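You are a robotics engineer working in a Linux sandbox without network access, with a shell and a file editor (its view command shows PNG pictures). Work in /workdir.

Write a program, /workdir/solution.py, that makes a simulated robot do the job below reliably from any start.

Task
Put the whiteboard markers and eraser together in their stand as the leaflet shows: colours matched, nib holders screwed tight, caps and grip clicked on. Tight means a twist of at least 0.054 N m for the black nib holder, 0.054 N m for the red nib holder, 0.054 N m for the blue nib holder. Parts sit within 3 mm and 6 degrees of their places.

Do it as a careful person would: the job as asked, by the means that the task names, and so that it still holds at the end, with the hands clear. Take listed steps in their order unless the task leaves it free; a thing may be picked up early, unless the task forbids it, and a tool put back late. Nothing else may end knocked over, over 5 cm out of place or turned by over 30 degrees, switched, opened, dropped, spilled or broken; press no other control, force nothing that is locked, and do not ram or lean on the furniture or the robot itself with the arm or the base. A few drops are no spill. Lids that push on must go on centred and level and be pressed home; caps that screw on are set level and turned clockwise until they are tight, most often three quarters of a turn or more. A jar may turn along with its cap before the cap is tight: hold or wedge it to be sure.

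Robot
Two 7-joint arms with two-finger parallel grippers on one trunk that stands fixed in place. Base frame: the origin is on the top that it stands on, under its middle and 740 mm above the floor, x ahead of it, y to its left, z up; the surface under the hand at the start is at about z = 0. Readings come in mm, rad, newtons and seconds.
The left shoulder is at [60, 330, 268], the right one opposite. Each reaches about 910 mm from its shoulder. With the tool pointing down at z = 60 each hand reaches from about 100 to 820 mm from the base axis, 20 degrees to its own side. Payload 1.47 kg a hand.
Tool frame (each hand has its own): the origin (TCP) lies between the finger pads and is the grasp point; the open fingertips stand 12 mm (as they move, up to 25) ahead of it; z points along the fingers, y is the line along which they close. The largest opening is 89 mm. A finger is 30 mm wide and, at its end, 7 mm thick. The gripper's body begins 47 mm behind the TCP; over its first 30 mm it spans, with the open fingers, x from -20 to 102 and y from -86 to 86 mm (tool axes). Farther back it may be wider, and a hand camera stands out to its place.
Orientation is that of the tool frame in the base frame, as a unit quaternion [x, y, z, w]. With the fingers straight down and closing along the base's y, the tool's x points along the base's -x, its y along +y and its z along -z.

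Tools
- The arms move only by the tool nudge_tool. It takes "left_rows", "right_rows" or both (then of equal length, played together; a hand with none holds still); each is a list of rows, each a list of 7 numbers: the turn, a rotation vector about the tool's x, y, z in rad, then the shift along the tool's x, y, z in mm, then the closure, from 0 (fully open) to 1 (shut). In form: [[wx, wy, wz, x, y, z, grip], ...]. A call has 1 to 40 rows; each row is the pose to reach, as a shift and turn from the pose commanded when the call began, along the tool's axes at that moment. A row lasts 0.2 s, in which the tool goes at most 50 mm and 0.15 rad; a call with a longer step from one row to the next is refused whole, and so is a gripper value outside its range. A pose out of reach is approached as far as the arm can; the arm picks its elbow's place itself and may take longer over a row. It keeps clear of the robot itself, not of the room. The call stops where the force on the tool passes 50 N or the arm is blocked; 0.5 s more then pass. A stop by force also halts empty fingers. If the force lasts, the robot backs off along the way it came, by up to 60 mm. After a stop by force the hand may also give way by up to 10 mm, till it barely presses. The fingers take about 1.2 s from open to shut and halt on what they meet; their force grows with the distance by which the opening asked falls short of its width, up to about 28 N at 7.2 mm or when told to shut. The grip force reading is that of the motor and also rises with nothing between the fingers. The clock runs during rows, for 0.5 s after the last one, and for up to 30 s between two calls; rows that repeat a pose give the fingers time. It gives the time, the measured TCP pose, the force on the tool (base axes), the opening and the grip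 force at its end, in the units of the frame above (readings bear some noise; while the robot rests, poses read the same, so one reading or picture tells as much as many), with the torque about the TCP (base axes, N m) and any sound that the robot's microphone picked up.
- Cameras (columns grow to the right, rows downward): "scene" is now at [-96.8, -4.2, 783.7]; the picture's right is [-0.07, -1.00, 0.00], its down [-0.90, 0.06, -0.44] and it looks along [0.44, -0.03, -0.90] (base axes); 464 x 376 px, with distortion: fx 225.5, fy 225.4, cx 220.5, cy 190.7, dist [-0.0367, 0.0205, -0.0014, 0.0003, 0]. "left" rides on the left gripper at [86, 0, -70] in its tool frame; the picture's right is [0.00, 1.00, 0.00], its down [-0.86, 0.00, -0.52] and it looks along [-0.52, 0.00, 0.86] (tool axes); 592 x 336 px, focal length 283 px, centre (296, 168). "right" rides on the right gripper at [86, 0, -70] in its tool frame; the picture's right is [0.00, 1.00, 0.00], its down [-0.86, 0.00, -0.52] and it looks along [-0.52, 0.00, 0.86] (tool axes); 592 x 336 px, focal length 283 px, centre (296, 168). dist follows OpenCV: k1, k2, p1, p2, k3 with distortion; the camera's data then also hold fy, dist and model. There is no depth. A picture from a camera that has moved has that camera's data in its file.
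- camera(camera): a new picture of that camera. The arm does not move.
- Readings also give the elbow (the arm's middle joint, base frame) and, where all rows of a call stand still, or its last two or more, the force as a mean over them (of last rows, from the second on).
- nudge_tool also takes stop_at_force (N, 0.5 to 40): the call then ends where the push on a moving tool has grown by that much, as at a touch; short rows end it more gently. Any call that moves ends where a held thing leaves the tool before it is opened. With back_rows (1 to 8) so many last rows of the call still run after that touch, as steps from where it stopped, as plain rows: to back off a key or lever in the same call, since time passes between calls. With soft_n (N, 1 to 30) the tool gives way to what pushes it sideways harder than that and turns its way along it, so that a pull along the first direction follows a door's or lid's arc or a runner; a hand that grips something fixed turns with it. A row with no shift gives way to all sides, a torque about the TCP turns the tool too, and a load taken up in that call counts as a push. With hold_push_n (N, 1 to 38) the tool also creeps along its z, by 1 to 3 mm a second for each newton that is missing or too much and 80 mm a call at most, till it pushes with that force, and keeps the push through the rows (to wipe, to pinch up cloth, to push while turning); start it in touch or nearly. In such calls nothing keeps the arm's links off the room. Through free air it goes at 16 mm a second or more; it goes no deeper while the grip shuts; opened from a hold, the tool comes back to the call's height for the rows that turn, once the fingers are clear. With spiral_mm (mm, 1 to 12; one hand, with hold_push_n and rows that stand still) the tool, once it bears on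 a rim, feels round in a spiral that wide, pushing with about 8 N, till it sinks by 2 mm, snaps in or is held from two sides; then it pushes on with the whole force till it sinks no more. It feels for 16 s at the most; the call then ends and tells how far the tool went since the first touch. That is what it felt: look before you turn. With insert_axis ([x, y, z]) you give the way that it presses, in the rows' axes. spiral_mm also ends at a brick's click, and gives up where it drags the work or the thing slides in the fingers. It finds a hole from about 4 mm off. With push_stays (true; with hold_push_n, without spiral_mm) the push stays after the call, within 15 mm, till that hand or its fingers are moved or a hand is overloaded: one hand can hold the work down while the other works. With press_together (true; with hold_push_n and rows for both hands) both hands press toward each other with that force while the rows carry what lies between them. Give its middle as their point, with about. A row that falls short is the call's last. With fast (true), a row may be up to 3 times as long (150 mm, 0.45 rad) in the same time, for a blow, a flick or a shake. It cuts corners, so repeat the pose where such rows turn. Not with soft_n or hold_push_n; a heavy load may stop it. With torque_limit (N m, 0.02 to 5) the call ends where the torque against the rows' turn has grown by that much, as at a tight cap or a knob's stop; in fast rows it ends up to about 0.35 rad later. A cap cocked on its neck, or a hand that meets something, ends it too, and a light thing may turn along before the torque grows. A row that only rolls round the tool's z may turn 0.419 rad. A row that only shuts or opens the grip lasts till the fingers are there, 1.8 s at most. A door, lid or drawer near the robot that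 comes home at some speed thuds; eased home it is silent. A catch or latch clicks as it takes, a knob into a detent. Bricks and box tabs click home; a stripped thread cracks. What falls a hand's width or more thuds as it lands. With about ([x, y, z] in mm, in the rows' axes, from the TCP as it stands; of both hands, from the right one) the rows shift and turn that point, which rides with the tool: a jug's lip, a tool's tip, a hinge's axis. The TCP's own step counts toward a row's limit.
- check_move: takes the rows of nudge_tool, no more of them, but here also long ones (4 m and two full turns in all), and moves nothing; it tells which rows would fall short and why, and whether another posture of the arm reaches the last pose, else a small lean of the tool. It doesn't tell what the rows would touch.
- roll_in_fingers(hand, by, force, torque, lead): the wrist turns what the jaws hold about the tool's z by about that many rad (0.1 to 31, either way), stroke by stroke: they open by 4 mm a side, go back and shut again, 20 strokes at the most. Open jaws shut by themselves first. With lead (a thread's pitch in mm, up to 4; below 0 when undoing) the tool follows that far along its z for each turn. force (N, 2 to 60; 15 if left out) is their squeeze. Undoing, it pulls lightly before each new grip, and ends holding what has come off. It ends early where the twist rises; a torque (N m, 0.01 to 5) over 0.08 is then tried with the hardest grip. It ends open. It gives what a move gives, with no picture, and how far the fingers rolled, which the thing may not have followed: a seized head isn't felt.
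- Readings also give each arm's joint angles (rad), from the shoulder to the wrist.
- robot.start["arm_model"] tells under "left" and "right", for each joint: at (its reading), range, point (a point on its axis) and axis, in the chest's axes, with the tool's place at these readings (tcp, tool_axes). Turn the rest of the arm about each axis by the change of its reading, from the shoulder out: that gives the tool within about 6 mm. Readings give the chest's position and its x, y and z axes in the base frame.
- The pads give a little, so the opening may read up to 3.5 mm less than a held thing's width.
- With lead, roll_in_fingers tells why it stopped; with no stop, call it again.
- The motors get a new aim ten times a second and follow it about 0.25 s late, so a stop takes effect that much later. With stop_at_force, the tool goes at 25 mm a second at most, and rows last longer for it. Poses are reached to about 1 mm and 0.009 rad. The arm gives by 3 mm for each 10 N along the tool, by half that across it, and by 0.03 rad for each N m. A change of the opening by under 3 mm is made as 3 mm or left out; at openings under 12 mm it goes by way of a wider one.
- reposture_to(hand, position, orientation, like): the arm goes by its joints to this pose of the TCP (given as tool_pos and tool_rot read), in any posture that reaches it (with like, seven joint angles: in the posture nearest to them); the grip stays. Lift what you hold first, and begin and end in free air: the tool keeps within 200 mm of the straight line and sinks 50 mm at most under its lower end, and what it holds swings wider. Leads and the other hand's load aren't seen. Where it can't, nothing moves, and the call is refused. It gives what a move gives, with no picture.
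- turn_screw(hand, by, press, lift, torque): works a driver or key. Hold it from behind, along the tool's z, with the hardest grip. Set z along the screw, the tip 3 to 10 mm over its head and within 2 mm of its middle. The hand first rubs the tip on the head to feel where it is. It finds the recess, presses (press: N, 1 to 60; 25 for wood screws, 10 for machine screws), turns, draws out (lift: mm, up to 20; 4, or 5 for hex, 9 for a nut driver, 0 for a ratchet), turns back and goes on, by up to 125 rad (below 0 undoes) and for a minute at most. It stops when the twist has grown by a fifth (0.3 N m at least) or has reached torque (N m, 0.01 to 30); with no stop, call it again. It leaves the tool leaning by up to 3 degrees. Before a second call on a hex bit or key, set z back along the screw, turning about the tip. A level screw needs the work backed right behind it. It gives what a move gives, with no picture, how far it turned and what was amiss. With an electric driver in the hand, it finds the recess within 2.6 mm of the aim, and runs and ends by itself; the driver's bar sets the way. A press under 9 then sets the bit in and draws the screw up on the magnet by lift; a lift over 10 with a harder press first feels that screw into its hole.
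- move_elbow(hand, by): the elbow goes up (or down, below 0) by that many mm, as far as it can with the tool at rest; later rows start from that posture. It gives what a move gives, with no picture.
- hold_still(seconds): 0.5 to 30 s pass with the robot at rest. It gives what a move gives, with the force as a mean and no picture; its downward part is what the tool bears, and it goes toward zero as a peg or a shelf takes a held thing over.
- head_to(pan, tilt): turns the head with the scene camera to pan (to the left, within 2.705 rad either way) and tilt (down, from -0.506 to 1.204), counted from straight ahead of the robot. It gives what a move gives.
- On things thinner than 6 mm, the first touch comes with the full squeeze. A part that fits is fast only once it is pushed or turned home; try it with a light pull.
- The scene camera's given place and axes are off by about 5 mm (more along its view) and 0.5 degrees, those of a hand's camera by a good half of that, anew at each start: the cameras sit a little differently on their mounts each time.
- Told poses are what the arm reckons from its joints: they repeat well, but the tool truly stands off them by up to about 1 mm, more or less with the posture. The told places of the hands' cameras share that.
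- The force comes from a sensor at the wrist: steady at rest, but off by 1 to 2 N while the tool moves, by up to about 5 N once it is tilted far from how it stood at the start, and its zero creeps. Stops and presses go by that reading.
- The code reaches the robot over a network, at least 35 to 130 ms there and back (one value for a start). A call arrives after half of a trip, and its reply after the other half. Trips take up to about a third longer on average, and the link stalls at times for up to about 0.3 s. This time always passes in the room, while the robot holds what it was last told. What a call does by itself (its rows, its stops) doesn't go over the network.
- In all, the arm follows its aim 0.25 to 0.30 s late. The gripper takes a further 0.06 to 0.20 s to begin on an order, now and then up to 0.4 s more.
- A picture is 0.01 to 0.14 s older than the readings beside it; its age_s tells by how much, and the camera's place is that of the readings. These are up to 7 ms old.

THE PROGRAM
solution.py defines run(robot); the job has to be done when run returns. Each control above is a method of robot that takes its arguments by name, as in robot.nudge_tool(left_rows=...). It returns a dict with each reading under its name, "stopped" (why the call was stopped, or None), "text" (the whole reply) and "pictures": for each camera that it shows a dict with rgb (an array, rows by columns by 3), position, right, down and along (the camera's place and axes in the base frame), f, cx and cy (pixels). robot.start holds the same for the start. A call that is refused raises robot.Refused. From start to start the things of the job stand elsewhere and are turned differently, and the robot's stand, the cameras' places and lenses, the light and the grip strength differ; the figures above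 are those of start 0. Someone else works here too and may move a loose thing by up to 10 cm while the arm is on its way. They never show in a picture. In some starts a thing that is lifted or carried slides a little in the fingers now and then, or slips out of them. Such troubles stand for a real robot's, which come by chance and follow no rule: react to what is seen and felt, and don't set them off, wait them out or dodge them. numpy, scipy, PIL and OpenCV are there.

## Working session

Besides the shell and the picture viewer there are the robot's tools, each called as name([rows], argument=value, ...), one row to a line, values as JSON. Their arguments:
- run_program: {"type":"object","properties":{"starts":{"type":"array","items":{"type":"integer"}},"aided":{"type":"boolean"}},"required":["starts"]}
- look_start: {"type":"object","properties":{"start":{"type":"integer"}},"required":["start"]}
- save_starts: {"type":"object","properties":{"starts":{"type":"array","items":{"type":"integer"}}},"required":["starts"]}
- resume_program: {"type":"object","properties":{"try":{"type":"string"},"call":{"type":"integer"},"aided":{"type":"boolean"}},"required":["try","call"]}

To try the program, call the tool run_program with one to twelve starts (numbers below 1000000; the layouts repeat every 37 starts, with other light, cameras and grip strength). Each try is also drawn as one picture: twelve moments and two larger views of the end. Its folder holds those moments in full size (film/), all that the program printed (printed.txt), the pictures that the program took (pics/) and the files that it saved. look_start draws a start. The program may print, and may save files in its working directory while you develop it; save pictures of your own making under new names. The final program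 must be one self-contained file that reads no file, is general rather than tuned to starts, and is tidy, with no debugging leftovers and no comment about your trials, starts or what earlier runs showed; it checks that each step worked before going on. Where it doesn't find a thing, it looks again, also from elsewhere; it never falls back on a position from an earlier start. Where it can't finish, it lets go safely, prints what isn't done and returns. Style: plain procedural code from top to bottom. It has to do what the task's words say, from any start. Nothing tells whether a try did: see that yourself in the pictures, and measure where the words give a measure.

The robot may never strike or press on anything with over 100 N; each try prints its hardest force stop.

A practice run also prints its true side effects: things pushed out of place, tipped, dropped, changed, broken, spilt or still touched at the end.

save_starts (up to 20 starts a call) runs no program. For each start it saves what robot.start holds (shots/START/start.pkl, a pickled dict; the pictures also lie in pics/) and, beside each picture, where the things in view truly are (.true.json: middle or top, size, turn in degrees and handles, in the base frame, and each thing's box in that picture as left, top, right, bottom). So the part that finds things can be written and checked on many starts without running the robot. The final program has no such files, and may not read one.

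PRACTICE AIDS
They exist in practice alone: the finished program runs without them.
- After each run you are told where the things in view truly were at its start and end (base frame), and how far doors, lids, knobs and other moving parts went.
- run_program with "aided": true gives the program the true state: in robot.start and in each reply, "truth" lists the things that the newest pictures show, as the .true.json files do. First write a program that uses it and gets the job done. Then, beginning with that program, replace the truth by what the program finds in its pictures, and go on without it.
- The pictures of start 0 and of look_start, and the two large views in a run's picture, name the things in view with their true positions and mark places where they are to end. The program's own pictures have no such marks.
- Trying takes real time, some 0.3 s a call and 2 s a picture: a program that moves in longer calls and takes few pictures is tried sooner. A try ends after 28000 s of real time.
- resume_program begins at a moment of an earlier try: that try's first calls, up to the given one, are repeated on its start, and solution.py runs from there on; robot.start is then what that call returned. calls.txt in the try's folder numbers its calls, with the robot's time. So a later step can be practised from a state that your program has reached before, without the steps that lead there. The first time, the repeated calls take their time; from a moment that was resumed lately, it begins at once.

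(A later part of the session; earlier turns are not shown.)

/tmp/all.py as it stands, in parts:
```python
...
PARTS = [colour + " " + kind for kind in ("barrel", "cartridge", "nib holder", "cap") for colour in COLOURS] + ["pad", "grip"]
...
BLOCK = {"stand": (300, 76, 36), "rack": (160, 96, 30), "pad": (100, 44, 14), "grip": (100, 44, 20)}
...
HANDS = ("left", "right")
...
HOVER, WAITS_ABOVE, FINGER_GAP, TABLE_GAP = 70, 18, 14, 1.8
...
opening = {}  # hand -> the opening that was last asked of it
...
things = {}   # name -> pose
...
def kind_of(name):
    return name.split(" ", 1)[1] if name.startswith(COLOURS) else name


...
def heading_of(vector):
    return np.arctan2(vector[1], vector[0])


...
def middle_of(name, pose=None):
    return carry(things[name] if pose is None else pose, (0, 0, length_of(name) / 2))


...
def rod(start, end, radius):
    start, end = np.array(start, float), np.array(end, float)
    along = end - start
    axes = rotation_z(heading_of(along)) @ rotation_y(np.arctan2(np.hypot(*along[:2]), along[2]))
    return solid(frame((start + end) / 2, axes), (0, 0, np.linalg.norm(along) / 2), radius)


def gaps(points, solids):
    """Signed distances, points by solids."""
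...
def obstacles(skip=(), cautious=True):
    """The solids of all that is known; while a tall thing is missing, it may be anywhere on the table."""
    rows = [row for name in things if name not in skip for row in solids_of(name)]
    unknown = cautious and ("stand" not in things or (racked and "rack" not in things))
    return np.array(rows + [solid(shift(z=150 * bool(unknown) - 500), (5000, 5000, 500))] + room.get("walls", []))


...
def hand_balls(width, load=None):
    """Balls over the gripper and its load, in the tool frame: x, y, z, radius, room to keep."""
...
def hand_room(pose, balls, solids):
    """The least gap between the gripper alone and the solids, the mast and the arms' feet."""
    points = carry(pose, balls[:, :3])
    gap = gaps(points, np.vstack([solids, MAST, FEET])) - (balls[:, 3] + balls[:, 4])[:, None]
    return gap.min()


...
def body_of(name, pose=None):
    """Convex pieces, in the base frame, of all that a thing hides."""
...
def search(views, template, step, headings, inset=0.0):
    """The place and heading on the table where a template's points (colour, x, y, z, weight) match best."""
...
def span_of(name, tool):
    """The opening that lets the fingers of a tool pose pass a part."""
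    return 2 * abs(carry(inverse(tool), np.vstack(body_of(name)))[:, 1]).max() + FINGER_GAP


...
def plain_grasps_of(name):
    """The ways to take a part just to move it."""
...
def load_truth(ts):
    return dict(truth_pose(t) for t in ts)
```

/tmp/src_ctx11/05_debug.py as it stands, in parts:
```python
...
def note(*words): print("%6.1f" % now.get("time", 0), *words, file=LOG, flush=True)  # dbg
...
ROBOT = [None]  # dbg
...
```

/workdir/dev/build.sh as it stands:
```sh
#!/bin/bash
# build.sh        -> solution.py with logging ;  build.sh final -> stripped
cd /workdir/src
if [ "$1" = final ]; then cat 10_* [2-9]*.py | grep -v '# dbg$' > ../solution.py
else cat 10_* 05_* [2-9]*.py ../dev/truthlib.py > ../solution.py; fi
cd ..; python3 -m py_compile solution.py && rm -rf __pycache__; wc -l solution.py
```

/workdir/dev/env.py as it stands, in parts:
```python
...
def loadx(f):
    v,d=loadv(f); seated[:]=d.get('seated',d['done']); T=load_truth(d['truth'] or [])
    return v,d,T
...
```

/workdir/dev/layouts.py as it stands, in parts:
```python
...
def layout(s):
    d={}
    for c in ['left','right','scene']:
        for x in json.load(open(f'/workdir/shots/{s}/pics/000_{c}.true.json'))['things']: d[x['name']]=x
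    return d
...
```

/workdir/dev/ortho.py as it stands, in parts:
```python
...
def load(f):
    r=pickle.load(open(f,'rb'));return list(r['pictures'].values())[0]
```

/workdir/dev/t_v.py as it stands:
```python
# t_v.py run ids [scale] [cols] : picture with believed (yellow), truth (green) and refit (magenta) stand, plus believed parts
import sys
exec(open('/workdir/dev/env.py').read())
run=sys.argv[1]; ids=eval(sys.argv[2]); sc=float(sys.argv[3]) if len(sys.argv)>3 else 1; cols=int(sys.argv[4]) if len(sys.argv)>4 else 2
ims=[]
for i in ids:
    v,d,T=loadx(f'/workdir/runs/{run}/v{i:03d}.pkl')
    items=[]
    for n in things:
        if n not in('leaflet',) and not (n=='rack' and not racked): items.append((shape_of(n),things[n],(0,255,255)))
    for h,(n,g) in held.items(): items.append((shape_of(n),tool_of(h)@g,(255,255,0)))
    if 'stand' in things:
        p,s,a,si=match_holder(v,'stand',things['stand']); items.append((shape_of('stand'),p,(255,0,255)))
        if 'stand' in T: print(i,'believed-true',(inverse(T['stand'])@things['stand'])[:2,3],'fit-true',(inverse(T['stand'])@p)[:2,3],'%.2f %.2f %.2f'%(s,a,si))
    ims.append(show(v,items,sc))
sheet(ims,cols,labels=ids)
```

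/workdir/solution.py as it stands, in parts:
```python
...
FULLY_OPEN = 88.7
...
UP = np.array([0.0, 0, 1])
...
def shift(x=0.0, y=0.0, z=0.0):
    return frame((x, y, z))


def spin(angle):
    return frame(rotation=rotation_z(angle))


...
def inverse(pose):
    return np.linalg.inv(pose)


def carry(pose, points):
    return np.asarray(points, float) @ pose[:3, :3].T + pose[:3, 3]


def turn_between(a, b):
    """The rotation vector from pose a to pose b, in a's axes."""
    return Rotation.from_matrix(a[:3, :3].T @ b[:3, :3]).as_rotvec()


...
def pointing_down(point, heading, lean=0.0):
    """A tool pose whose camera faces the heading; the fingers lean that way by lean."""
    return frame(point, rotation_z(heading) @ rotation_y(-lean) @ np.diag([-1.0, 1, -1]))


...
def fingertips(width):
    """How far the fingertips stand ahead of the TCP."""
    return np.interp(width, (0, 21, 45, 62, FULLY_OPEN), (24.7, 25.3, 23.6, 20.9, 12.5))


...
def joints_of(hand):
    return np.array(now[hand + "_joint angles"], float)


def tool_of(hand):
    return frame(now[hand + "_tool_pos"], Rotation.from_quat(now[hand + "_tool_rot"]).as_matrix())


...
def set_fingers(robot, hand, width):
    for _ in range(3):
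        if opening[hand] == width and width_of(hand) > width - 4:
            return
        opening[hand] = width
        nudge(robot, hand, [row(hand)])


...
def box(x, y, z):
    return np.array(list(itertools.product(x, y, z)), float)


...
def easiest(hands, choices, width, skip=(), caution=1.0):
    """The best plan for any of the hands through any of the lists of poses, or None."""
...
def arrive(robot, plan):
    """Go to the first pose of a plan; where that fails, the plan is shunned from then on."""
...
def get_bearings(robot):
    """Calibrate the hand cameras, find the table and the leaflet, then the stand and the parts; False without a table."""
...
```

View /workdir/view/a.png

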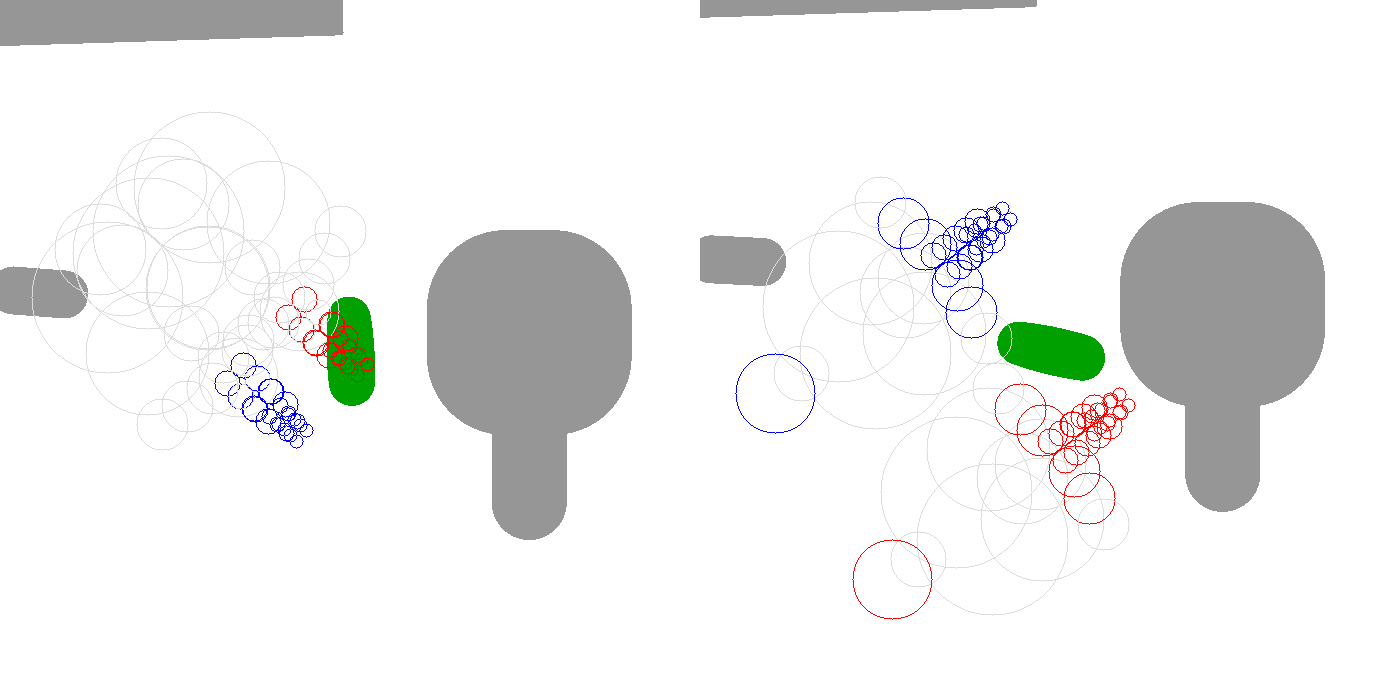

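```bash
cd /workdir; python3 dev/t_v.py 051_start442 "[28,29,30,33]" 1.2 2; cp view/a.png view/b.png; cat dev/exp_guard.py; ls runs | grep '^031'; head -c 3000 runs/031_start*/log.txt
```

```text
28 believed-true [-0.45  1.36] fit-true [-0.67  1.37] 0.55 0.81 0.02
29 believed-true [-0.45  1.36] fit-true [-0.9   0.06] 0.88 0.81 0.02
30 believed-true [-0.45  1.36] fit-true [-0.43  3.07] 1.00 1.00 0.01
33 believed-true [-0.45  1.36] fit-true [-0.45  1.36] 0.00 1.00 0.00

def run(robot):
    ROBOT[0] = robot
    get_bearings(robot)
    for centre, R, tag, azs in (((-2, 0), 45, "mast", (1.57, -1.57, 0.6, -0.6)), ((60, 330), 65, "lfoot", (-1.2, 0.0)), ((60, -330), 65, "rfoot", (1.2, 0.0))):
      for az in azs:
        for lean, sign in ((0.7, 1), (1.0, -1)):
            out = np.array([np.cos(az), np.sin(az), 0])
            def pose(r):
                p = np.array([*centre, 0]) + r * out
                head = az + np.pi if sign > 0 else az
                t = pointing_down(p, head, sign * lean) @ shift(z=-fingertips(0))
                return shift(z=22 - carry(t, box((-15, 15), [0], [fingertips(0)]))[:, 2].min()) @ t
            plan = easiest(HANDS, [[shift(z=40) @ pose(R + 60), pose(R + 60)]], 0, margin=12)
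            if not plan:
                note(tag, az, lean, "no plan"); continue
            hand = plan[1]
            set_fingers(robot, hand, 0)
            if not arrive(robot, plan):
                continue
            settle(robot, hand, pose(R + 60), stop_at_force=4)
            here = tool_of(hand); goal = pose(R + 4)
            mv = carry(inverse(here), goal[:3, 3])
            r = ask(robot, "check_move", **{hand + "_rows": [row(hand, move=mv * k / 28) for k in range(1, 29)]})
            note("   check", r and r["text"][:300].replace("\n", " "))
            glide(robot, hand, goal, 2.5, stop_at_force=4)
            t = tool_of(hand); b = hand_balls(0); P = carry(t, b[:, :3])
            g = gaps(P, np.vstack([MAST, FEET])) - b[:, 3:4]
            corners = carry(t, box((-15, 15), [0], [fingertips(0)]))
            note(tag, az, sign * lean, hand, "short", (t - goal)[:3, 3], "gaps", g.min(0)[:9], "ball", g.min(1).argmin(), "corner r-R", np.linalg.norm(corners[:, :2] - centre, axis=1) - R, corners[:, 2], now["stopped"])
            glide(robot, hand, pose(R + 60)); glide(robot, hand, plan[3][0])
031_start31
   0.0 calibrate left 0.97 [-1.28 -0.62  1.02]
   0.0 calibrate right 0.95 [ 2.6  -1.95 -3.36]
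   0.0 leaflet 0.81
   0.0 find 2 stand spot [325.   0.  10.] doubt 1748
   9.6 picture 1 right
   9.6 search stand 0.99 [276.  64.] [array([0.99, 1.  , 1.  ])]
   9.6 search rack 0.90 [348. 228.] [array([0.86, 0.98, 0.83])]
   9.6    noted pad ['[-0.2 -0.5 -2. ]'] r 459 
   9.6    noted blue cap ['[-0.1  0.2 -0.5]'] r 432 
   9.6    noted red nib holder ['[-0.9 -0.1  0.1]'] r 444 
   9.6 find 5 black nib holder spot [300. -50.  10.] doubt 1665
  12.8 picture 2 right
  12.8    follow stand [-0.01 -0.03] 0.0 sup 0.99 agr 1.00 sight 0.98 r 328 steep 0.88
  12.8    follow rack [-0.13 -0.62] 0.1 sup 0.71 agr 1.00 sight 0.84 r 379 steep 0.78
  12.8    noted blue nib holder ['[-0.5  0.8  0.1]'] r 554 
  12.8    noted red nib holder ['[-0.8  0.2  0.1]'] r 430 
  12.8 find 4 black nib holder spot [125. 200.  10.] doubt 1476
  17.0 picture 3 right
  17.0    follow stand [-0.33 -0.53] -0.0 sup 0.99 agr 0.95 sight 0.62 r 502 steep 0.58
  17.0    follow rack [-1.73 -3.19] 0.4 sup 0.67 agr 0.88 sight 0.59 r 545 steep 0.54
  17.0 find 4 black nib holder spot [500.  50.  10.] doubt 1360
  21.2 picture 4 right
  21.2    follow stand [0.12 0.21] -0.1 sup 1.00 agr 1.00 sight 0.49 r 307 steep 0.94
  21.2    follow rack [-0.34  0.67] -0.0 sup 0.96 agr 1.00 sight 0.53 r 306 steep 0.96
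  21.2    noted pad ['[ 0.  -0.6 -2. ]'] r 421 
  21.2    noted blue nib holder ['[0.2 0.6 0.1]'] r 533 
  21.2    noted blue cap ['[ 0.4  0.9 -0.5]'] r 412 
  21.2 find 4 black nib holder spot [ 525. -250.   10.] doubt 1275
  24.9 picture 5 right
  24.9    noted pad ['[ 0.3 -0.  -2. ]'] r 328 
  24.9    noted blue nib holder ['[0.8 0.7 0.1]'] r 424 
  24.9    noted blue cap ['[ 0.5  1.  -0.5]'] r 387 
  24.9    noted red cap ['[ 0.1 -0.9 -0.5]'] r 471 
  24.9 find 3 black nib holder spot [525. 100.  10.] doubt 1174
  36.7 picture 6 left
  36.7    follow stand [1.79 0.53] 0.1 sup 0.98 agr 1.00 sight 0.90 r 433 steep 0.82
  36.7    follow rack [3.06 1.4 ] 0.0 sup 0.88 agr 1.00 sight 0.08 r 469 steep 0.77
  36.7    noted pad ['[ 0.9  1.  -2. ]'] r 388 
  36.7 find 3 black nib holder spot [300. 400.  10.] doubt 1145
  39.8 picture 7 left
  39.8    follow stand [0.41 1.56] 0.1 sup 1.00 agr 1.00 sight 0.28 r 438 steep 0.67
  39.8    follow rack [-0.57  0.43] -0.0 sup 0.77 agr 0.96 sight 1.00 r 349 steep 0.86
  39.8 find 3 black nib holder spot [ 200. -400.   10.] doubt 972
  48.2 picture 8 right
  48.2    follow stand [ 0.95 -1.22] -0.1 sup 0.93 agr 0.96 sight 0.43 r 654 steep 0.44
  48.2    noted grip ['[ 0.4 -0.5  0. ]'] r 323 
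  48.2    noted blue nib holder ['[2.2 0.3 0.1]'] r 407 
  48.2    noted black nib holder ['[1.3 0.5 0.1]'] r 425 
  48.2    noted black cap ['[ 0.1  1.  -0.5]'] r 402 
  48.2 mast 1.57 0.7 no plan
  48.2 mast 1.57 1.0 no plan
  48.2 mast -1.57 0.7 no plan
  48.2 mast -1.57 1.0 no plan
  59.6    check right hand would fall short: row 21, 22, 23, 24, 25, 26, 27, 28 (row 21:
```

View /workdir/view/b.png

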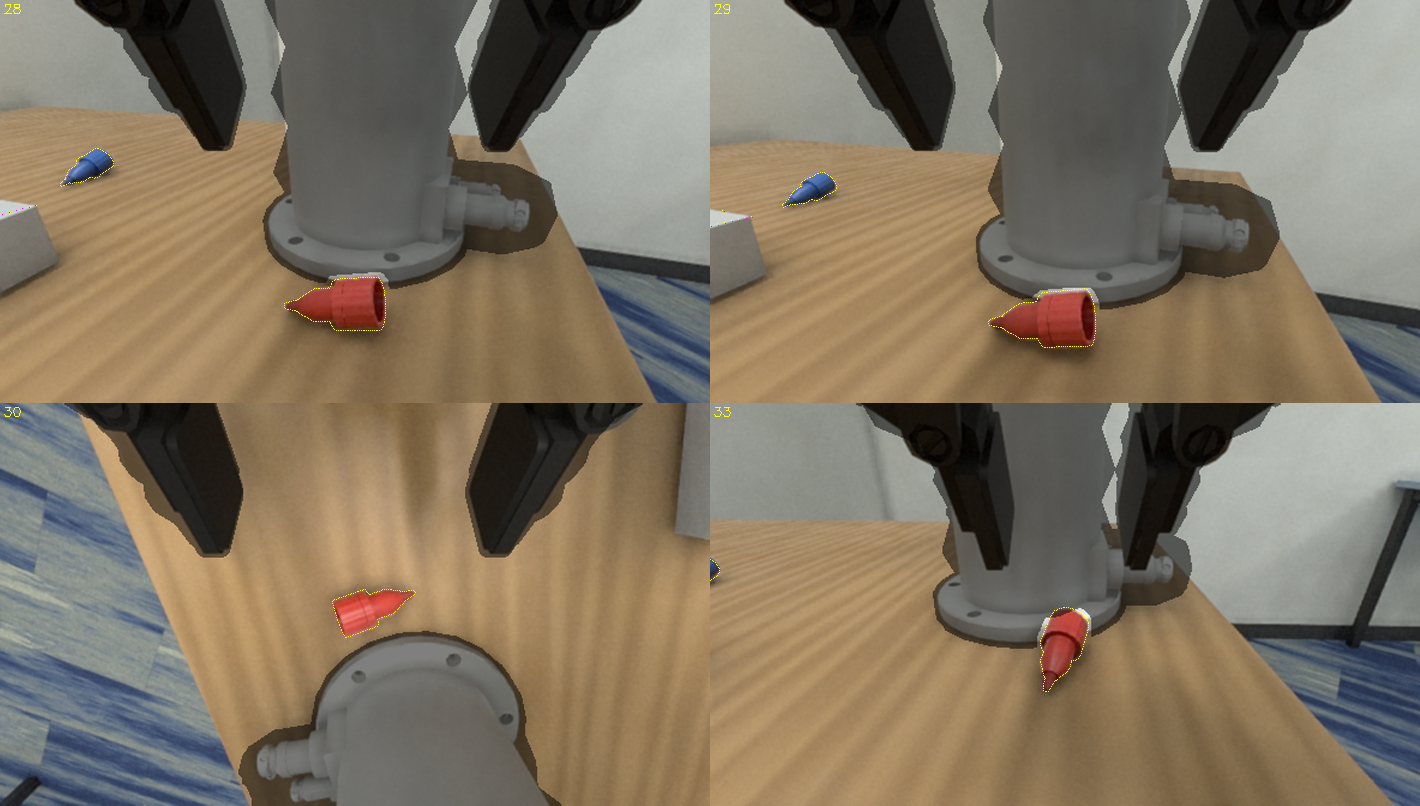

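```bash
cd /workdir; grep -A0 "mast \|foot \|check" runs/031_start31/log.txt | cut -c1-260 | sed 's/  */ /g' | tail -32
```

```text
 48.2 mast 1.57 0.7 no plan
 48.2 mast 1.57 1.0 no plan
 48.2 mast -1.57 0.7 no plan
 48.2 mast -1.57 1.0 no plan
 59.6 check right hand would fall short: row 21, 22, 23, 24, 25, 26, 27, 28 (row 21: the arm would meet the robot's body; short by 4.0 mm and 0.0 rad; no clear posture reaches the last pose from here)
 63.8 mast 0.6 0.7 right short [14.73 10.75 -0.05] gaps [ 73.66 12.69 21.26 25.33 585.39 162.01 196.65 293.29 325.94] ball 24 corner r-R [10.77 33.75] [41.22 21.94] None
 73.2 check right hand would fall short: row 23, 24, 25, 26, 27, 28 (row 23: the arm would meet the robot's body; short by 4.0 mm and 0.0 rad; no clear posture reaches the last pose from here)
 77.7 mast 0.6 -1.0 right short [11.6 7.6 -0.17] gaps [ 71.93 13.97 20.14 37.68 571.78 161.34 182.54 294.68 329.45] ball 11 corner r-R [25.85 9.76] [21.89 47.21] None
 104.3 check left hand would fall short: row 21, 22, 23, 24, 25, 26, 27, 28 (row 21: the arm would meet the robot's body; short by 4.0 mm and 0.0 rad; no clear posture reaches the last pose from here)
 108.5 mast -0.6 0.7 left short [ 15.23 -10.35 -0.15] gaps [ 73.84 12.82 21.43 25.82 586.05 292.95 325.68 161.98 196.8 ] ball 8 corner r-R [10.91 33.79] [41.26 21.86] None
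 117.9 check left hand would fall short: row 23, 24, 25, 26, 27, 28 (row 23: the arm would meet the robot's body; short by 4.0 mm and 0.0 rad; no clear posture reaches the last pose from here)
 122.5 mast -0.6 -1.0 left short [11.9 -8.3 0.33] gaps [ 72.1 14.73 20.83 37.69 571.1 295.2 329.84 161.74 182.79] ball 27 corner r-R [26.62 10.41] [22.33 47.58] None
 124.8 lfoot -1.2 0.7 no plan
 131.7 check left hand would fall short: row 24, 25, 26, 27, 28 (row 24: the arm would meet the robot's body; short by 4.0 mm and 0.0 rad; no clear posture reaches the last pose from here)
 136.5 lfoot -1.2 -1.0 left short [ 3.67 -11.02 -0.27] gaps [127.89 118.86 112.34 89.73 604.14 33.91 52.66 385.73 420.64] ball 8 corner r-R [23.73 7.5 ] [21.72 46.95] None
 138.5 lfoot 0.0 0.7 no plan
 138.5 lfoot 0.0 1.0 no plan
 156.6 check right hand would fall short: row 22, 23, 24, 25, 26, 27, 28 (row 22: the arm would meet the robot's body; short by 3.0 mm and 0.0 rad; no clear posture reaches the last pose from here)
 160.9 rfoot 1.2 0.7 right short [ 6.13 14.66 -0.25] gaps [141.47 121.64 130.8 109.63 606.54 376.26 415.17 35.63 52.66] ball 8 corner r-R [ 8.47 31.55] [40.89 21.72] None
 171.8 check right hand would fall short: row 24, 25, 26, 27, 28 (row 24: the arm would meet the robot's body; short by 4.0 mm and 0.0 rad; no clear posture reaches the last pose from here)
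 176.5 rfoot 1.2 -1.0 right short [ 4.37 11.02 0.03] gaps [127.98 118.96 112.44 89.68 604.16 385.51 420.48 34.25 53. ] ball 24 corner r-R [23.9 7.75] [22.06 47.33] None
 186.5 check right hand would fall short: row 17, 18, 19, 20, 21, 22, 23, 24, 25, 26, 27, 28 (row 17: the arm would meet the robot's body; short by 4.0 mm and 0.0 rad; no clear posture reaches the last pose from here)
 190.1 rfoot 0.0 0.7 right short [27.39 0.4 -0.25] gaps [318.4 291.01 299.38 280.3 690.82 557.64 596.67 46.17 63.91] ball 24 corner r-R [19.94 42.92] [41.01 21.74] None
 200.3 check right hand would fall short: row 18, 19, 20, 21, 22, 23, 24, 25, 26, 27, 28 (row 18: the arm would meet the robot's body; short by 4.0 mm and 0.0 rad; no clear posture reaches the last pose from here)
 204.0 rfoot 0.0 -1.0 right short [23.82 -0.2 -0.37] gaps [325.26 294.65 304.83 285.76 675.79 558.23 598.37 46.76 64.48] ball 8 corner r-R [36. 19.71] [21.6 46.79] None
```

```bash
cd /workdir; cat > /tmp/a.py <<'E'
exec(open('/workdir/dev/env.py').read())
for s in range(37):
    L=load_truth(layout(s).values())
    for n,p in L.items():
        if n in PARTS and kind_of(n) not in('barrel','cartridge'):
            b=np.vstack(body_of(n,p)) if body_of.__code__.co_argcount>1 else None
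            if b is None:
                things[n]=p; b=np.vstack(body_of(n))
            d=[np.linalg.norm(b[:,:2]-c,axis=1).min()-R for c,R in (((60,330),63),((60,-330),63),((-2,0),45))]
            if min(d)<55: print(s,n,middle_of(n,p)[:2].round(),np.round(d),p[:3,2].round(2) if n not in BLOCK else p[:3,0].round(2))
E
python3 /tmp/a.py; ls -d runs/*start35 runs/*start72 runs/*start109 2>/dev/null; for r in runs/*; do s=${r##*start}; [ $((s%37)) = 35 ] && echo $r; done 2>/dev/null
```

```text
0 black nib holder [ 146. -236.] [488.  43. 214.] [-0.13  0.96 -0.26]
1 red nib holder [ 79. -38.] [297. 216.  23.] [-0.94  0.22 -0.26]
1 red cap [ -35. -108.] [366. 160.  49.] [-0.48  0.87  0.  ]
1 blue cap [  11. -234.] [485.  25. 171.] [-0.03 -1.    0.  ]
3 red nib holder [  37. -100.] [351. 144.  42.] [-0.58  0.77 -0.26]
6 black nib holder [114.  -4.] [266. 258.  50.] [-0.97 -0.   -0.26]
8 black nib holder [ 165. -281.] [537.  32. 266.] [ 0.25  0.93 -0.26]
8 blue nib holder [  2. -85.] [345. 165.  27.] [-0.76  0.59 -0.26]
11 grip [ 155. -249.] [490.  15. 202.] [-0.99  0.12  0.  ]
12 grip [ 72. 170.] [ 43. 383.  93.] [ 0.44 -0.9   0.  ]
13 blue nib holder [ 185. -322.] [590.  42. 311.] [-0.93  0.27 -0.26]
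13 blue cap [  55. -439.] [688.  29. 379.] [-0.81  0.59  0.  ]
15 blue cap [ 176. -268.] [528.  49. 264.] [-0.75 -0.66  0.  ]
17 black nib holder [ 173. -287.] [540.  42. 267.] [ 0.65 -0.72 -0.26]
17 red nib holder [  52. -194.] [437.  52. 132.] [ 0.02 -0.97 -0.26]
17 red cap [106. -23.] [274. 227.  48.] [0.67 0.74 0.  ]
30 pad [ 203. -339.] [568.  43. 299.] [ 0.41 -0.91  0.  ]
30 black cap [ 79. -43.] [293. 206.  29.] [0.85 0.53 0.  ]
30 red nib holder [   3. -224.] [480.  41. 168.] [-0.96 -0.1  -0.26]
32 blue nib holder [ 92. -60.] [304. 188.  46.] [ 0.07 -0.96 -0.26]
34 red cap [ 137. -407.] [663.  30. 374.] [0.93 0.37 0.  ]
35 black cap [ 80. -86.] [335. 164.  54.] [-0.05 -1.    0.  ]
35 red nib holder [  51. -242.] [499.  15. 190.] [ 0.96  0.07 -0.26]
36 black cap [  53. -208.] [462.  46. 154.] [-0.99  0.16  0.  ]
runs/029_start35
runs/029_start35
runs/051_start442
```

```bash
cd /workdir; grep -n "=====" runs/029_start35/log.txt | head -20; awk '/===== red nib/{f=1} /===== blue nib/{f=0} f' runs/029_start35/log.txt | grep -v "hold \|tap\|bear\|hard\|turned\|stroke\|follow" | sed 's/  */ /g' | cut -c1-150 | head -30
```

```text
47:  33.8 ===== black barrel
60:  78.1 ===== red barrel
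80: 111.3 ===== blue barrel
99: 151.6 ===== black cartridge
115: 185.1 ===== red cartridge
127: 217.1 ===== blue cartridge
141: 252.1 ===== black nib holder
209: 400.9 ===== red nib holder
303: 615.2 ===== blue nib holder
374: 763.5 ===== black cap
407: 819.7 ===== red cap
446: 929.1 ===== blue cap
471:1003.5 ===== pad
506:1052.6 ===== grip
 400.9 ===== red nib holder
 400.9 plan red nib holder None (0.6, np.float64(0.36), np.float64(1.05))
 411.6 picture 28 right
 411.6 tracked red nib holder 0.8395061728395061 0.6694214876033058
 411.6 noted red nib holder ['[ 0.4 -0.7 0.1]'] r 148 
 415.8 SHORT red nib holder [ 1.62 -0.4 70.29]
 416.7 plan red nib holder None (4.62, np.float64(0.95), np.float64(0.95))
 434.5 picture 29 right
 434.5 noted red nib holder ['[-1. -0.6 0.1]'] r 187 
 442.7 gripped red nib holder right 38.1 [-0.34 -0.27 0.52] [ 0. -0.1 0.8]
 462.5 laid red nib holder [274.25 245.76 14.79]
 462.5 plan red nib holder right (0.0, np.float64(0.64), np.float64(0.6))
 470.2 picture 30 right
 470.2 noted red nib holder ['[ 0.4 -0.1 0.1]'] r 158 
 478.5 gripped red nib holder right 20.4 [ 0.12 -0.59 0.49] [ 0.3 -0.3 0.4]
 488.0 picture 31 right
 488.0 noted blue cap ['[ 2.9 -0.4 -0.5]'] r 314 oriented
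 488.0 noted red cap ['[ 3.2 0.1 -0.5]'] r 327 
 488.0 noted black cap ['[ 2.9 0.4 -0.5]'] r 329 
 493.0 felt True -0.0 [-0.6 -0.2 1.9]
 498.0 down nib holder True [0.25 0.17 1.1 ] [ 0.1 -0.3 1.3] 20.4
 506.2 down nib holder True [-1.35 0.87 -0.6 ] [-0.1 -0.1 1.3] 20.4
 529.8 picture 32 right
 529.8 shown red nib holder 0.98
 613.6 screwed red nib holder True [('barrel', 44.0, [8.0, 94.0], 0), ('holder', 150.0, [88.0, 132.0], 0)]
```

```bash
cd /workdir
cat > dev/exp_guard2.py <<'E'

def run(robot):
    ROBOT[0] = robot
    get_bearings(robot)
    out = []
    def probe(hand, a, b, width):
        here = tool_of(hand); n = 36
        g = float(1 - width / FULLY_OPEN)
        rows = []
        for k in range(n + 1):
            p = a.copy(); p[:3, 3] = a[:3, 3] + (b - a)[:3, 3] * k / n
            rows.append([float(v) for v in (*turn_between(here, p), *carry(inverse(here), p[:3, 3]))] + [g])
        try:
            text = robot.check_move(**{hand + "_rows": rows})["text"]
        except robot.Refused as why:
            text = "REFUSED " + str(why)
        out.append((hand, a, b, width, joints_of(hand), text))
        return text
    for hand, centre, azs in (("right", (60, -330), (0.0, 0.4, 0.8, 1.2, 1.57, 2.0, 2.4, -0.4, -0.8, -1.2, -1.57, -2.0)),
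                              ("left", (60, 330), (0.0, -0.8, -1.57, 0.8, 1.57)), ("left", (60, -330), (0.9,)), ("right", (-2, 0), (0, -0.8, -1.4))):
        for az in azs:
            o = np.array([np.cos(az), np.sin(az), 0]); c = np.array([*centre, 0])
            plan = easiest([hand], [[pointing_down(c + 150 * o + 170 * UP, az + np.pi, 1.0)]], 0)
            if not plan or not arrive(robot, plan):
                note("no plan", hand, centre, az); continue
            set_fingers(robot, hand, 0)
            for z in (-10, 5, 20, 40, 70, 110, 160, 220):
                def pose(r):
                    return pointing_down(c + r * o + z * UP, az + np.pi, np.pi / 2) @ shift(z=-fingertips(0))
                t = probe(hand, pose(117), pose(45), 0)
                note(hand, centre, az, z, t[:150].replace("\n", " "))
            for width in (0, 35, 70):
                set_fingers(robot, hand, width)
                for lean in (0.0, 0.4, 0.7, 1.0):
                    for skew in (0, 0.7, 1.57):
                        def pose(r):
                            t = pointing_down(c + r * o, az + np.pi, lean) @ spin(skew) @ shift(z=-fingertips(width))
                            return shift(z=2 - carry(t, box((-15, 15), (-width / 2 - 7, width / 2 + 7), [fingertips(width)]))[:, 2].min()) @ t
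                        if az in (0.0, 0.8, 1.57, -0.8, -1.57, 2.4) and (lean or skew < 1):
                            far = 145 + width / 2 + 90 * (lean == 0)
                            probe(hand, pose(far), pose(far - 90), width)
            pickle.dump(out, open("guard.pkl", "wb"))
E
dev/build.sh; cat dev/exp_guard2.py >> solution.py; cat src/05_debug.py | head -8
```

```text
2314 solution.py
import pickle, time, sys  # dbg
import numpy as np  # dbg
np.set_printoptions(precision=2, suppress=True, linewidth=200)  # dbg
LOG = open("log.txt", "w")  # dbg
def note(*words): print("%6.1f" % now.get("time", 0), *words, file=LOG, flush=True)  # dbg
SHOTS = [0]  # dbg
def keep_picture(camera, picture): SHOTS[0] += 1; note("picture", SHOTS[0], camera); pickle.dump(dict(now={k: v for k, v in now.items() if k not in ("text", "arm_model")}, camera=camera, picture=dict(picture, rgb=cv2.imencode(".png", picture["rgb"])[1]), things=dict(things), held=dict(held), room=dict(room), done=list(done), seated=list(seated), oriented=set(oriented), slots=dict(slots), racked=list(racked), mounting=dict(mounting), truth=TRUTH[0]), open("v%03d.pkl" % SHOTS[0], "wb"))  # dbg
TRUTH = [None]  # dbg
```

run_program(starts=[31], aided=true)

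```text
start 31: the program ran to its end; ended at 294 s after 721 calls; force stops 0; side effects: none; picture: runs/052_start31/film.png
truly, at the start (base frame, mm): marker stand middle [275.0, 62.0, 18.0], turned 2.0 degrees; black marker barrel middle [320.0, 212.0, 48.0], turned -52.0 degrees; black ink cartridge middle [398.0, 204.0, 49.0], turned -52.0 degrees; red marker barrel middle [354.0, 169.0, 48.0], turned -52.0 degrees; red ink cartridge middle [331.0, 290.0, 49.0], turned -52.0 degrees; blue marker barrel middle [287.0, 256.0, 48.0], turned -52.0 degrees; blue ink cartridge middle [365.0, 247.0, 49.0], turned -52.0 degrees; felt pad middle [473.0, -41.0, 9.0], turned -94.0 degrees; black marker cap middle [237.0, -332.0, 11.0], turned 128.0 degrees; red nib holder middle [274.0, -135.0, 9.0], turned -134.0 degrees; red marker cap middle [495.0, -356.0, 11.0], turned -101.0 degrees; blue nib holder middle [398.0, -251.0, 9.0], turned 8.0 degrees; blue marker cap middle [340.0, -98.0, 11.0], turned 53.0 degrees; eraser grip middle [349.0, -472.0, 10.0], turned -78.0 degrees; refill rack middle [343.0, 230.0, 15.0], turned -52.0 degrees; leaflet middle [628.0, 28.0, 133.0], turned -95.0 degrees
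truly, at the end (base frame, mm): marker stand middle [275.0, 62.0, 18.0], turned 2.0 degrees; black marker barrel middle [320.0, 212.0, 48.0], turned -52.0 degrees; black ink cartridge middle [398.0, 204.0, 49.0], turned -52.0 degrees; red marker barrel middle [354.0, 169.0, 48.0], turned -52.0 degrees; red ink cartridge middle [331.0, 290.0, 49.0], turned -52.0 degrees; blue marker barrel middle [287.0, 256.0, 48.0], turned -52.0 degrees; blue ink cartridge middle [365.0, 247.0, 49.0], turned -52.0 degrees; felt pad middle [473.0, -41.0, 9.0], turned -94.0 degrees; black marker cap middle [237.0, -332.0, 11.0], turned 128.0 degrees; blue marker cap middle [340.0, -98.0, 11.0], turned 53.0 degrees; refill rack middle [343.0, 230.0, 15.0], turned -52.0 degrees
```

```bash
cd /workdir; cat > /tmp/a.py <<'E'
exec(open('/workdir/dev/env.py').read())
out=pickle.load(open('/workdir/runs/052_start31/guard.pkl','rb'))
import collections
rows=collections.OrderedDict(); why=collections.Counter()
for hand,a,b,w,q,t in out:
    m=re.search(r'fall short: row (\d+).*?\(row \d+: ([^;]*);',t,re.S)
    why[m.group(2) if m else t[:50]]+=1
    if abs(a[2,2])<.01:
        tip=lambda p: carry(p,(0,0,fingertips(0)))
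        c=min(((60,330),(60,-330),(-2,0)),key=lambda c:np.linalg.norm(tip(b)[:2]-c))
        az=round(heading_of(tip(b)[:2]-c),2)
        r=117-2*(int(m.group(1))-1)+3 if m else 0
        rows.setdefault((hand,c,az),[]).append('%4d%s'%(r,' ' if m and 'body' in m.group(2) else '?'))
print(why)
print(' '*30,(-10, 5, 20, 40, 70, 110, 160, 220))
for k,v in rows.items(): print('%-30s'%str((k[0],k[1],float(k[2]))),*v)
E
python3 /tmp/a.py; grep "no plan" runs/052_start31/log.txt
```

```text
Counter({"the arm would meet the robot's body": 443, 'every row is in reach': 133, 'joint 4 at its end (1 is at the shoulder)': 4, 'the arm would meet the other arm': 1})
                               (-10, 5, 20, 40, 70, 110, 160, 220)
('right', (60, -330), 0.0)        0?    0?   84    84    84    72    72    66 
('right', (60, -330), 0.4)        0?    0?   82    82    82    70    70    66 
('right', (60, -330), 0.8)        0?    0?   78    78    78    66    66    64 
('right', (60, -330), 1.2)        0?    0?   72    72    72    62    62    66 
('right', (60, -330), 1.57)     120   120   120   120   120   116    64    66 
('right', (60, -330), 2.4)        0?    0?   86    86    86    72    72    66 
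('right', (60, -330), -0.4)       0?    0?   82    82    82    72    72    62 
('right', (60, -330), -0.8)       0?    0?   78    78    78    72    72    60 
('right', (60, -330), -1.2)       0?    0?   72    72    72    68    68    60 
('right', (60, -330), -1.57)      0?    0?   66    66    66    64    64    60 
('right', (60, -330), -2.0)       0?    0?   72    72    72    62    62    60 
('left', (60, 330), 0.0)          0?    0?   82    84    84    72    72    66 
('left', (60, 330), -0.8)         0?    0?   78    78    78    66    66    64 
('left', (60, 330), -1.57)      120   120   120   120   120   120    64    66 
('left', (60, 330), 0.8)          0?    0?   78    78    78    70    70    60 
('left', (60, 330), 1.57)         0?    0?   66    66    66    64    64    62 
('left', (60, -330), 0.9)         0?    0?   76    78    76    66    66    66?
('right', (-2, 0), 0.0)           0?    0?   54    54     0?    0?    0?    0?
('right', (-2, 0), -0.8)          0?    0?   54    54     0?    0?    0?   50 
 110.2 no plan right (60, -330) 2.0
 293.0 no plan right (-2, 0) -1.4
```

```bash
cd /workdir; cat > /tmp/a.py <<'E'
exec(open('/workdir/dev/env.py').read())
out=pickle.load(open('/workdir/runs/052_start31/guard.pkl','rb'))
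print([t for hand,a,b,w,q,t in out[:3]])
import collections
rows=collections.OrderedDict()
for hand,a,b,w,q,t in out:
    m=re.search(r'fall short: row (\d+).*?\(row \d+: ([^;]*);',t,re.S)
    if abs(a[2,2])>.01:
        tip=lambda p: carry(p,(0,0,fingertips(w)))
        c=min(((60,330),(60,-330),(-2,0)),key=lambda c:np.linalg.norm(tip(b)[:2]-c))
        az=round(heading_of(tip(b)[:2]-c),2)
        k=int(m.group(1))-1 if m else 36
        p=a.copy(); p[:3,3]=a[:3,3]+(b-a)[:3,3]*(k-1.2)/36
        B=hand_balls(w); P=carry(p,B[:,:3]); g=gaps(P,np.array([rod((c[0]+18,c[1],40),(c[0]+18,c[1],80),58)]))[:,0]-B[:,3]
        rows.setdefault((hand,c,az,w),[]).append('%4d%s'%(np.linalg.norm(tip(p)[:2]-c),' ' if m and 'body' in m.group(2) and k else '?'))
print(' '*34,'lean 0: 0 .7| .4: 0 .7 1.57| .7: ...| 1.0')
for k,v in rows.items(): print('%-34s'%str((k[0],k[1],float(k[2]),k[3])),*v)
E
python3 /tmp/a.py
```

```text
['every row is in reach', 'every row is in reach', "right hand would fall short: row 19, 20, 21, 22, 23, 24, 25, 26, 27, 28, 29, 30, 31, 32, 33, 34, 35, 36, 37 (row 19: the arm would meet the robot's body; short by 3.0 mm and 0.0 rad; no clear posture reaches the last pose from here)"]
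                                   lean 0: 0 .7| .4: 0 .7 1.57| .7: ...| 1.0
('right', (60, -330), 0.0, 0)       175   175    88    93   105    85    85    83    83    83    68 
('right', (60, -330), 0.0, 35)      175   175    85   103   110    83   103   103    80    98    95 
('right', (60, -330), 0.0, 70)      183?  183?   93?  113   125    93?  108   115    93?  100   105 
('right', (60, -330), 0.8, 0)       175   175    82    85   100    78    78    75    75    78    63 
('right', (60, -330), 0.8, 35)      175   175    82    98   105    78    98    95    78    93    90 
('right', (60, -330), 0.8, 70)      182?  182?   92?  112   120    92?  105   110    93?   98   100 
('right', (60, -330), 1.57, 0)      195   175    73    75    88    68    70    65    65   148?   58?
('right', (60, -330), 1.57, 35)     175   255?   75?   85   100   165?   85    85   165?  165?   80 
('right', (-2, 0), -1.18, 70)        84?   84?
('right', (60, -330), 1.57, 70)      92?  100   110   182?   95    98   183?  183?   93?
('right', (60, -330), 2.4, 0)       195   195    93    93   110    88    88    85    85    88    73 
('right', (60, -330), 2.4, 35)      195   195    93   102   115    90   102   105    88    97   100 
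('right', (60, -330), 2.4, 70)      195   195    92?  110   127    92?  105   120    92?   97   110 
('right', (60, -330), -0.8, 0)      175   175    82    82   100    78    80    75    78    78    63 
('right', (60, -330), -0.8, 35)     175   175    82    95   105    78    95    95    78    90    90 
('right', (60, -330), -0.8, 70)     182?  182?   92?  102   120    92?   97   110    92?   92?  100 
('right', (60, -330), -1.57, 0)     175   175    73    73    88    68    68    63    65    68    57?
('right', (60, -330), -1.57, 35)    175   175    75?   82    98    75?   82    85    75?   75    78 
('right', (60, -330), -1.57, 70)    183?  183?   93?  100   107    93?   93    98    93?   93?   93?
('left', (60, 330), 0.0, 0)         175?  175?   88    93   105    85    85    83    83    85    70 
('left', (60, 330), 0.0, 35)        175?  175?   85   103   110    83   103   103    80    98    95 
('left', (60, 330), 0.0, 70)        183?  183?   93?  115   125    93?  108   115    93?  100   105 
('left', (60, 330), -0.8, 0)        175   175    82    82   100    78    80    75    78    78    63 
('left', (60, 330), -0.8, 35)       175   175    82    95   105    78    95    95    78    90    90 
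('left', (60, 330), -0.8, 70)       182?  182?   92?  102   120    92?   97   110    93?   93?  100 
('left', (60, 330), -1.57, 0)       175   237?   73    78    88    65   148?   63    65   148?   58?
('left', (60, 330), -1.57, 35)      175   255?   75?   88   100   165?  165?   85   165?  165?   80 
('left', (-2, 0), 1.18, 70)          84?   84?
('left', (60, 330), -1.57, 70)       92?  182?  107   182?  182?   98   183?  183?   93?
('left', (60, 330), 0.8, 0)         175   175    82    85   100    80    78    75    78    78    65 
('left', (60, 330), 0.8, 35)        175   175    82    98   105    80    98    95    78    93    90 
('left', (60, 330), 0.8, 70)        182?  182?   92?  112   120    92?  105   110    92?   98   100 
('left', (60, 330), 1.57, 0)        175   175    73    75    88    68    68    65    68    68    57?
('left', (60, 330), 1.57, 35)       175   175    75    88   100    75?   88    85    75?   80    80 
('left', (60, 330), 1.57, 70)       183?  183?   93?  102   110    93?   95    98    93?   93?   93?
('right', (-2, 0), 0.0, 0)          148?  148?   63    63    58    60    60    58?   60    60    58?
('right', (-2, 0), 0.0, 35)         165?  165?   75?   75    80    75?   75    75?   75?   75?   75?
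('right', (-2, 0), 0.0, 70)         183?  183?   93?   93?   98    93?   93?   93?   93?   93?   93?
('right', (-2, 0), -0.8, 0)         237?  237?  148?  148?  148?  148?  148?  148?   63    63    58?
('right', (-2, 0), -0.8, 35)        255?  255?  165?  165?  165?  165?  165?  165?   75?   75?   75?
('right', (-2, 0), -0.8, 70)        273?  273?  183?  183?  183?  182?  182?  182?   93?   93?  182?
```

```bash
cd /workdir; awk '$1>=407 && $1<=730' runs/051_start442/log.txt | grep -v "hold \|follow\|picture\|noted\|refused\|plan red" | sed 's/  */ /g' | cut -c1-200 | head -50; grep -n "nudge_tool\|reposture" runs/051_start442/calls.txt | sed -n 1,3p | cut -c1-300; awk '$2>=420 && $2<=430' runs/051_start442/calls.txt | cut -c1-250 | head
```

```text
 407.9 ===== red nib holder
 427.7 SHORT red nib holder [ 0.48 0.22 70.15]
 448.4 SHORT red nib holder [-0.15 -0.72 66.59]
 487.6 gripped red nib holder right 14.1 [-0.54 3.44 0.82] [-3.9 6.8 2.9]
 491.6 find 1 red nib holder spot [ 75. -225. 10.] doubt 1696
 547.5 off the way right None [-0.22 0.73 1.48 2.84 -0.36 1.34 -2.41] [-0.61 0.67 1.64 2.41 -0.51 1.65 -2.2 ]
 547.5 off the way right None [-0.22 0.73 1.48 2.84 -0.36 1.34 -2.41] [-0.61 0.67 1.64 2.41 -0.51 1.65 -2.2 ]
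 548.6 off the way right None [-0.22 0.73 1.48 2.84 -0.36 1.34 -2.41] [-0.41 0.72 1.55 2.62 -0.45 1.51 -2.28]
 548.6 off the way right None [-0.22 0.73 1.48 2.84 -0.36 1.34 -2.41] [-0.41 0.72 1.55 2.62 -0.45 1.51 -2.28]
 548.6 not arrived right [-0.22 0.73 1.48 2.84 -0.36 1.34 -2.41] [-0.41 0.72 1.55 2.62 -0.45 1.51 -2.28]
 561.4 no way right [-0.41 0.72 1.55 2.62 -0.45 1.51 -2.28] [ 0.51 -0.81 1.67 2.61 0.51 1.55 2.48]
 561.4 not arrived right [ 0.51 -0.81 1.67 2.61 0.51 1.55 2.48] [-0.41 0.72 1.55 2.62 -0.45 1.51 -2.28]
 580.4 off the way right None [ 2.3 -0.54 -0.49 2.94 -0.16 1.42 0.21] [ 1.49 -0.74 -0.13 2.77 -0.09 1.37 -1.17]
 582.0 off the way right None [ 2.3 -0.54 -0.49 2.94 -0.16 1.42 0.21] [ 1.84 -0.63 -0.26 2.85 -0.1 1.4 -0.51]
 583.2 off the way right None [ 2.3 -0.54 -0.49 2.94 -0.16 1.42 0.21] [ 2.01 -0.58 -0.31 2.9 -0.11 1.41 -0.18]
 584.2 off the way right None [ 2.3 -0.54 -0.49 2.94 -0.16 1.42 0.21] [ 2.09 -0.55 -0.32 2.92 -0.11 1.41 -0.02]
 584.2 not arrived right [ 2.3 -0.54 -0.49 2.94 -0.16 1.42 0.21] [ 2.09 -0.55 -0.32 2.92 -0.11 1.41 -0.02]
 601.6 off the way right None [ 1.83 -0.49 0.04 2.94 0.03 1.41 0. ] [ 2. -0.66 0.09 2.57 0.21 1.93 0.21]
 601.6 off the way right None [ 1.83 -0.49 0.04 2.94 0.03 1.41 0. ] [ 2. -0.66 0.09 2.57 0.21 1.93 0.21]
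 602.8 off the way right None [ 1.83 -0.49 0.04 2.94 0.03 1.41 0. ] [ 1.9 -0.57 0.08 2.75 0.12 1.67 0.1 ]
 602.8 off the way right None [ 1.83 -0.49 0.04 2.94 0.03 1.41 0. ] [ 1.9 -0.57 0.08 2.75 0.12 1.67 0.1 ]
 602.8 not arrived right [ 1.83 -0.49 0.04 2.94 0.03 1.41 0. ] [ 1.9 -0.57 0.08 2.75 0.12 1.67 0.1 ]
 618.5 off the way right None [ 1.13 -0.6 1.73 2.73 0.34 1.4 2.58] [ 1.52 -0.59 0.9 2.75 0.23 1.54 1.34]
 620.0 off the way right None [ 1.13 -0.6 1.73 2.73 0.34 1.4 2.58] [ 1.31 -0.6 1.32 2.74 0.28 1.48 1.95]
 620.0 off the way right None [ 1.22 -0.6 1.53 2.74 0.31 1.44 2.27] [ 1.31 -0.6 1.32 2.74 0.28 1.48 1.95]
 620.0 off the way right None [ 1.22 -0.6 1.53 2.74 0.31 1.44 2.27] [ 1.31 -0.6 1.32 2.74 0.28 1.48 1.95]
 620.0 not arrived right [ 1.13 -0.6 1.73 2.73 0.34 1.4 2.58] [ 1.31 -0.6 1.32 2.74 0.28 1.48 1.95]
 639.5 SHORT red nib holder [-12.89 19.63 18.42]
 652.1 no way right [ 0.44 -0.49 1.72 2.62 0.31 1.42 2.72] [ 0.78 -0.39 0.96 2.79 0.31 1.34 -0.21]
 652.1 not arrived right [ 0.78 -0.39 0.96 2.79 0.31 1.34 -0.21] [ 0.44 -0.49 1.72 2.62 0.31 1.42 2.72]
 688.8 tracked red nib holder 0.825 0.851063829787234
 691.6 SHORT red nib holder [-0.75 15.33 22.55]
 726.8 off the way right None [ 1.49 -0.5 0.92 2.94 0.35 1.29 -0.31] [ 1.45 -0.58 0.96 2.67 0.38 1.59 -0.27]
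 726.8 off the way right None [ 1.49 -0.5 0.92 2.94 0.35 1.29 -0.31] [ 1.45 -0.58 0.96 2.67 0.38 1.59 -0.27]
 726.8 off the way right None [ 1.49 -0.5 0.92 2.94 0.35 1.29 -0.31] [ 1.45 -0.58 0.96 2.67 0.38 1.59 -0.27]
 727.9 off the way right None [ 1.49 -0.5 0.92 2.94 0.35 1.29 -0.31] [ 1.48 -0.54 0.93 2.8 0.36 1.44 -0.29]
 727.9 not arrived right [ 1.49 -0.5 0.92 2.94 0.35 1.29 -0.31] [ 1.48 -0.54 0.93 2.8 0.36 1.44 -0.29]
 727.9 ===== blue nib holder
 727.9 plan blue nib holder right (0.0, np.float64(0.55), np.float64(0.72))
1:1 2.7 s reposture_to
2:2 5.0 s reposture_to
3:3 6.6 s reposture_to
240 422.0 s reposture_to
241 423.9 s reposture_to
242 424.0 s camera
243 426.1 s nudge_tool
244 426.9 s nudge_tool
245 427.7 s nudge_tool
246 428.4 s nudge_tool
```

```bash
cd /workdir; cat > /tmp/a.py <<'E'
exec(open('/workdir/dev/env.py').read())
v,d,T=loadx('/workdir/runs/051_start442/v028.pkl'); name='red nib holder'
for h in HANDS: opening[h]=88
for k,(pen,tools) in enumerate(plain_grasps_of(name)):
  for tool in tools:
    w=span_of(name,tool); hr=hand_room(tool,hand_balls(w),obstacles([name]))
    if hr<=0: continue
    res=[]
    for hand in HANDS:
      for caution in (1,.45):
        r=[easiest([hand],[c],w,[name],caution) for c in ([shift(z=HOVER)@tool,tool],[tool@shift(z=-HOVER),tool])]
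        res.append('/'.join('%.1f q4 %.2f'%(p[0],p[2][0][3]) if p else '-' for p in r))
    if any(r!='-/-' for r in res): print('%.2f'%pen,tool[:3,2].round(2),'cam',tool[2,0].round(2),'w %.0f room %.0f'%(w,hr),res)
E
python3 /tmp/a.py
```

```text
2.65 [ 0.82 -0.4  -0.41] cam 0.91 w 49 room 1 ['-/-', '-/-', '-/-', '1.5 q4 2.67/1.3 q4 2.43']
3.30 [ 0.57 -0.54 -0.62] cam 0.78 w 64 room 6 ['-/-', '-/-', '-/-', '1.8 q4 2.78/1.1 q4 2.60']
3.55 [ 0.66 -0.63 -0.41] cam 0.91 w 64 room 1 ['-/-', '1.9 q4 2.17/1.6 q4 2.20', '-/-', '1.4 q4 2.61/1.3 q4 2.37']
3.60 [ 0.14 -0.26 -0.96] cam -0.3 w 75 room 11 ['-/-', '-/-', '-/-', '-/3.4 q4 2.79']
3.90 [ 0.28 -0.49 -0.83] cam -0.56 w 75 room 10 ['-/-', '0.8 q4 2.14/0.6 q4 2.24', '-/-', '0.8 q4 2.97/0.7 q4 2.87']
3.90 [-0.24 -0.51 -0.83] cam -0.56 w 75 room 10 ['-/-', '-/-', '-/-', '1.9 q4 2.97/1.4 q4 2.88']
4.02 [ 0.32 -0.57 -0.75] cam -0.66 w 75 room 6 ['-/-', '0.8 q4 2.18/-', '-/-', '0.6 q4 2.89/-']
4.20 [ 0.09 -0.28 -0.96] cam -0.3 w 80 room 12 ['-/-', '-/-', '-/-', '-/3.4 q4 2.81']
4.20 [-0.33 -0.71 -0.62] cam 0.78 w 75 room 9 ['-/-', '-/-', '-/-', '1.4 q4 2.80/1.0 q4 2.62']
4.50 [ 0.17 -0.54 -0.83] cam -0.56 w 80 room 11 ['1.1 q4 2.17/-', '0.6 q4 2.17/0.8 q4 2.29', '0.9 q4 2.96/-', '0.7 q4 2.96/0.8 q4 2.85']
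4.50 [-0.13 -0.55 -0.83] cam -0.56 w 80 room 5 ['-/-', '-/-', '-/-', '0.9 q4 2.97/0.7 q4 2.87']
4.62 [ 0.2  -0.63 -0.75] cam -0.66 w 80 room 6 ['1.0 q4 2.19/-', '0.7 q4 2.19/-', '0.7 q4 2.88/-', '0.6 q4 2.88/-']
4.80 [-0.18 -0.76 -0.62] cam 0.78 w 80 room 9 ['-/-', '2.0 q4 2.23/1.9 q4 2.36', '-/1.3 q4 2.59', '-/1.0 q4 2.59']
```

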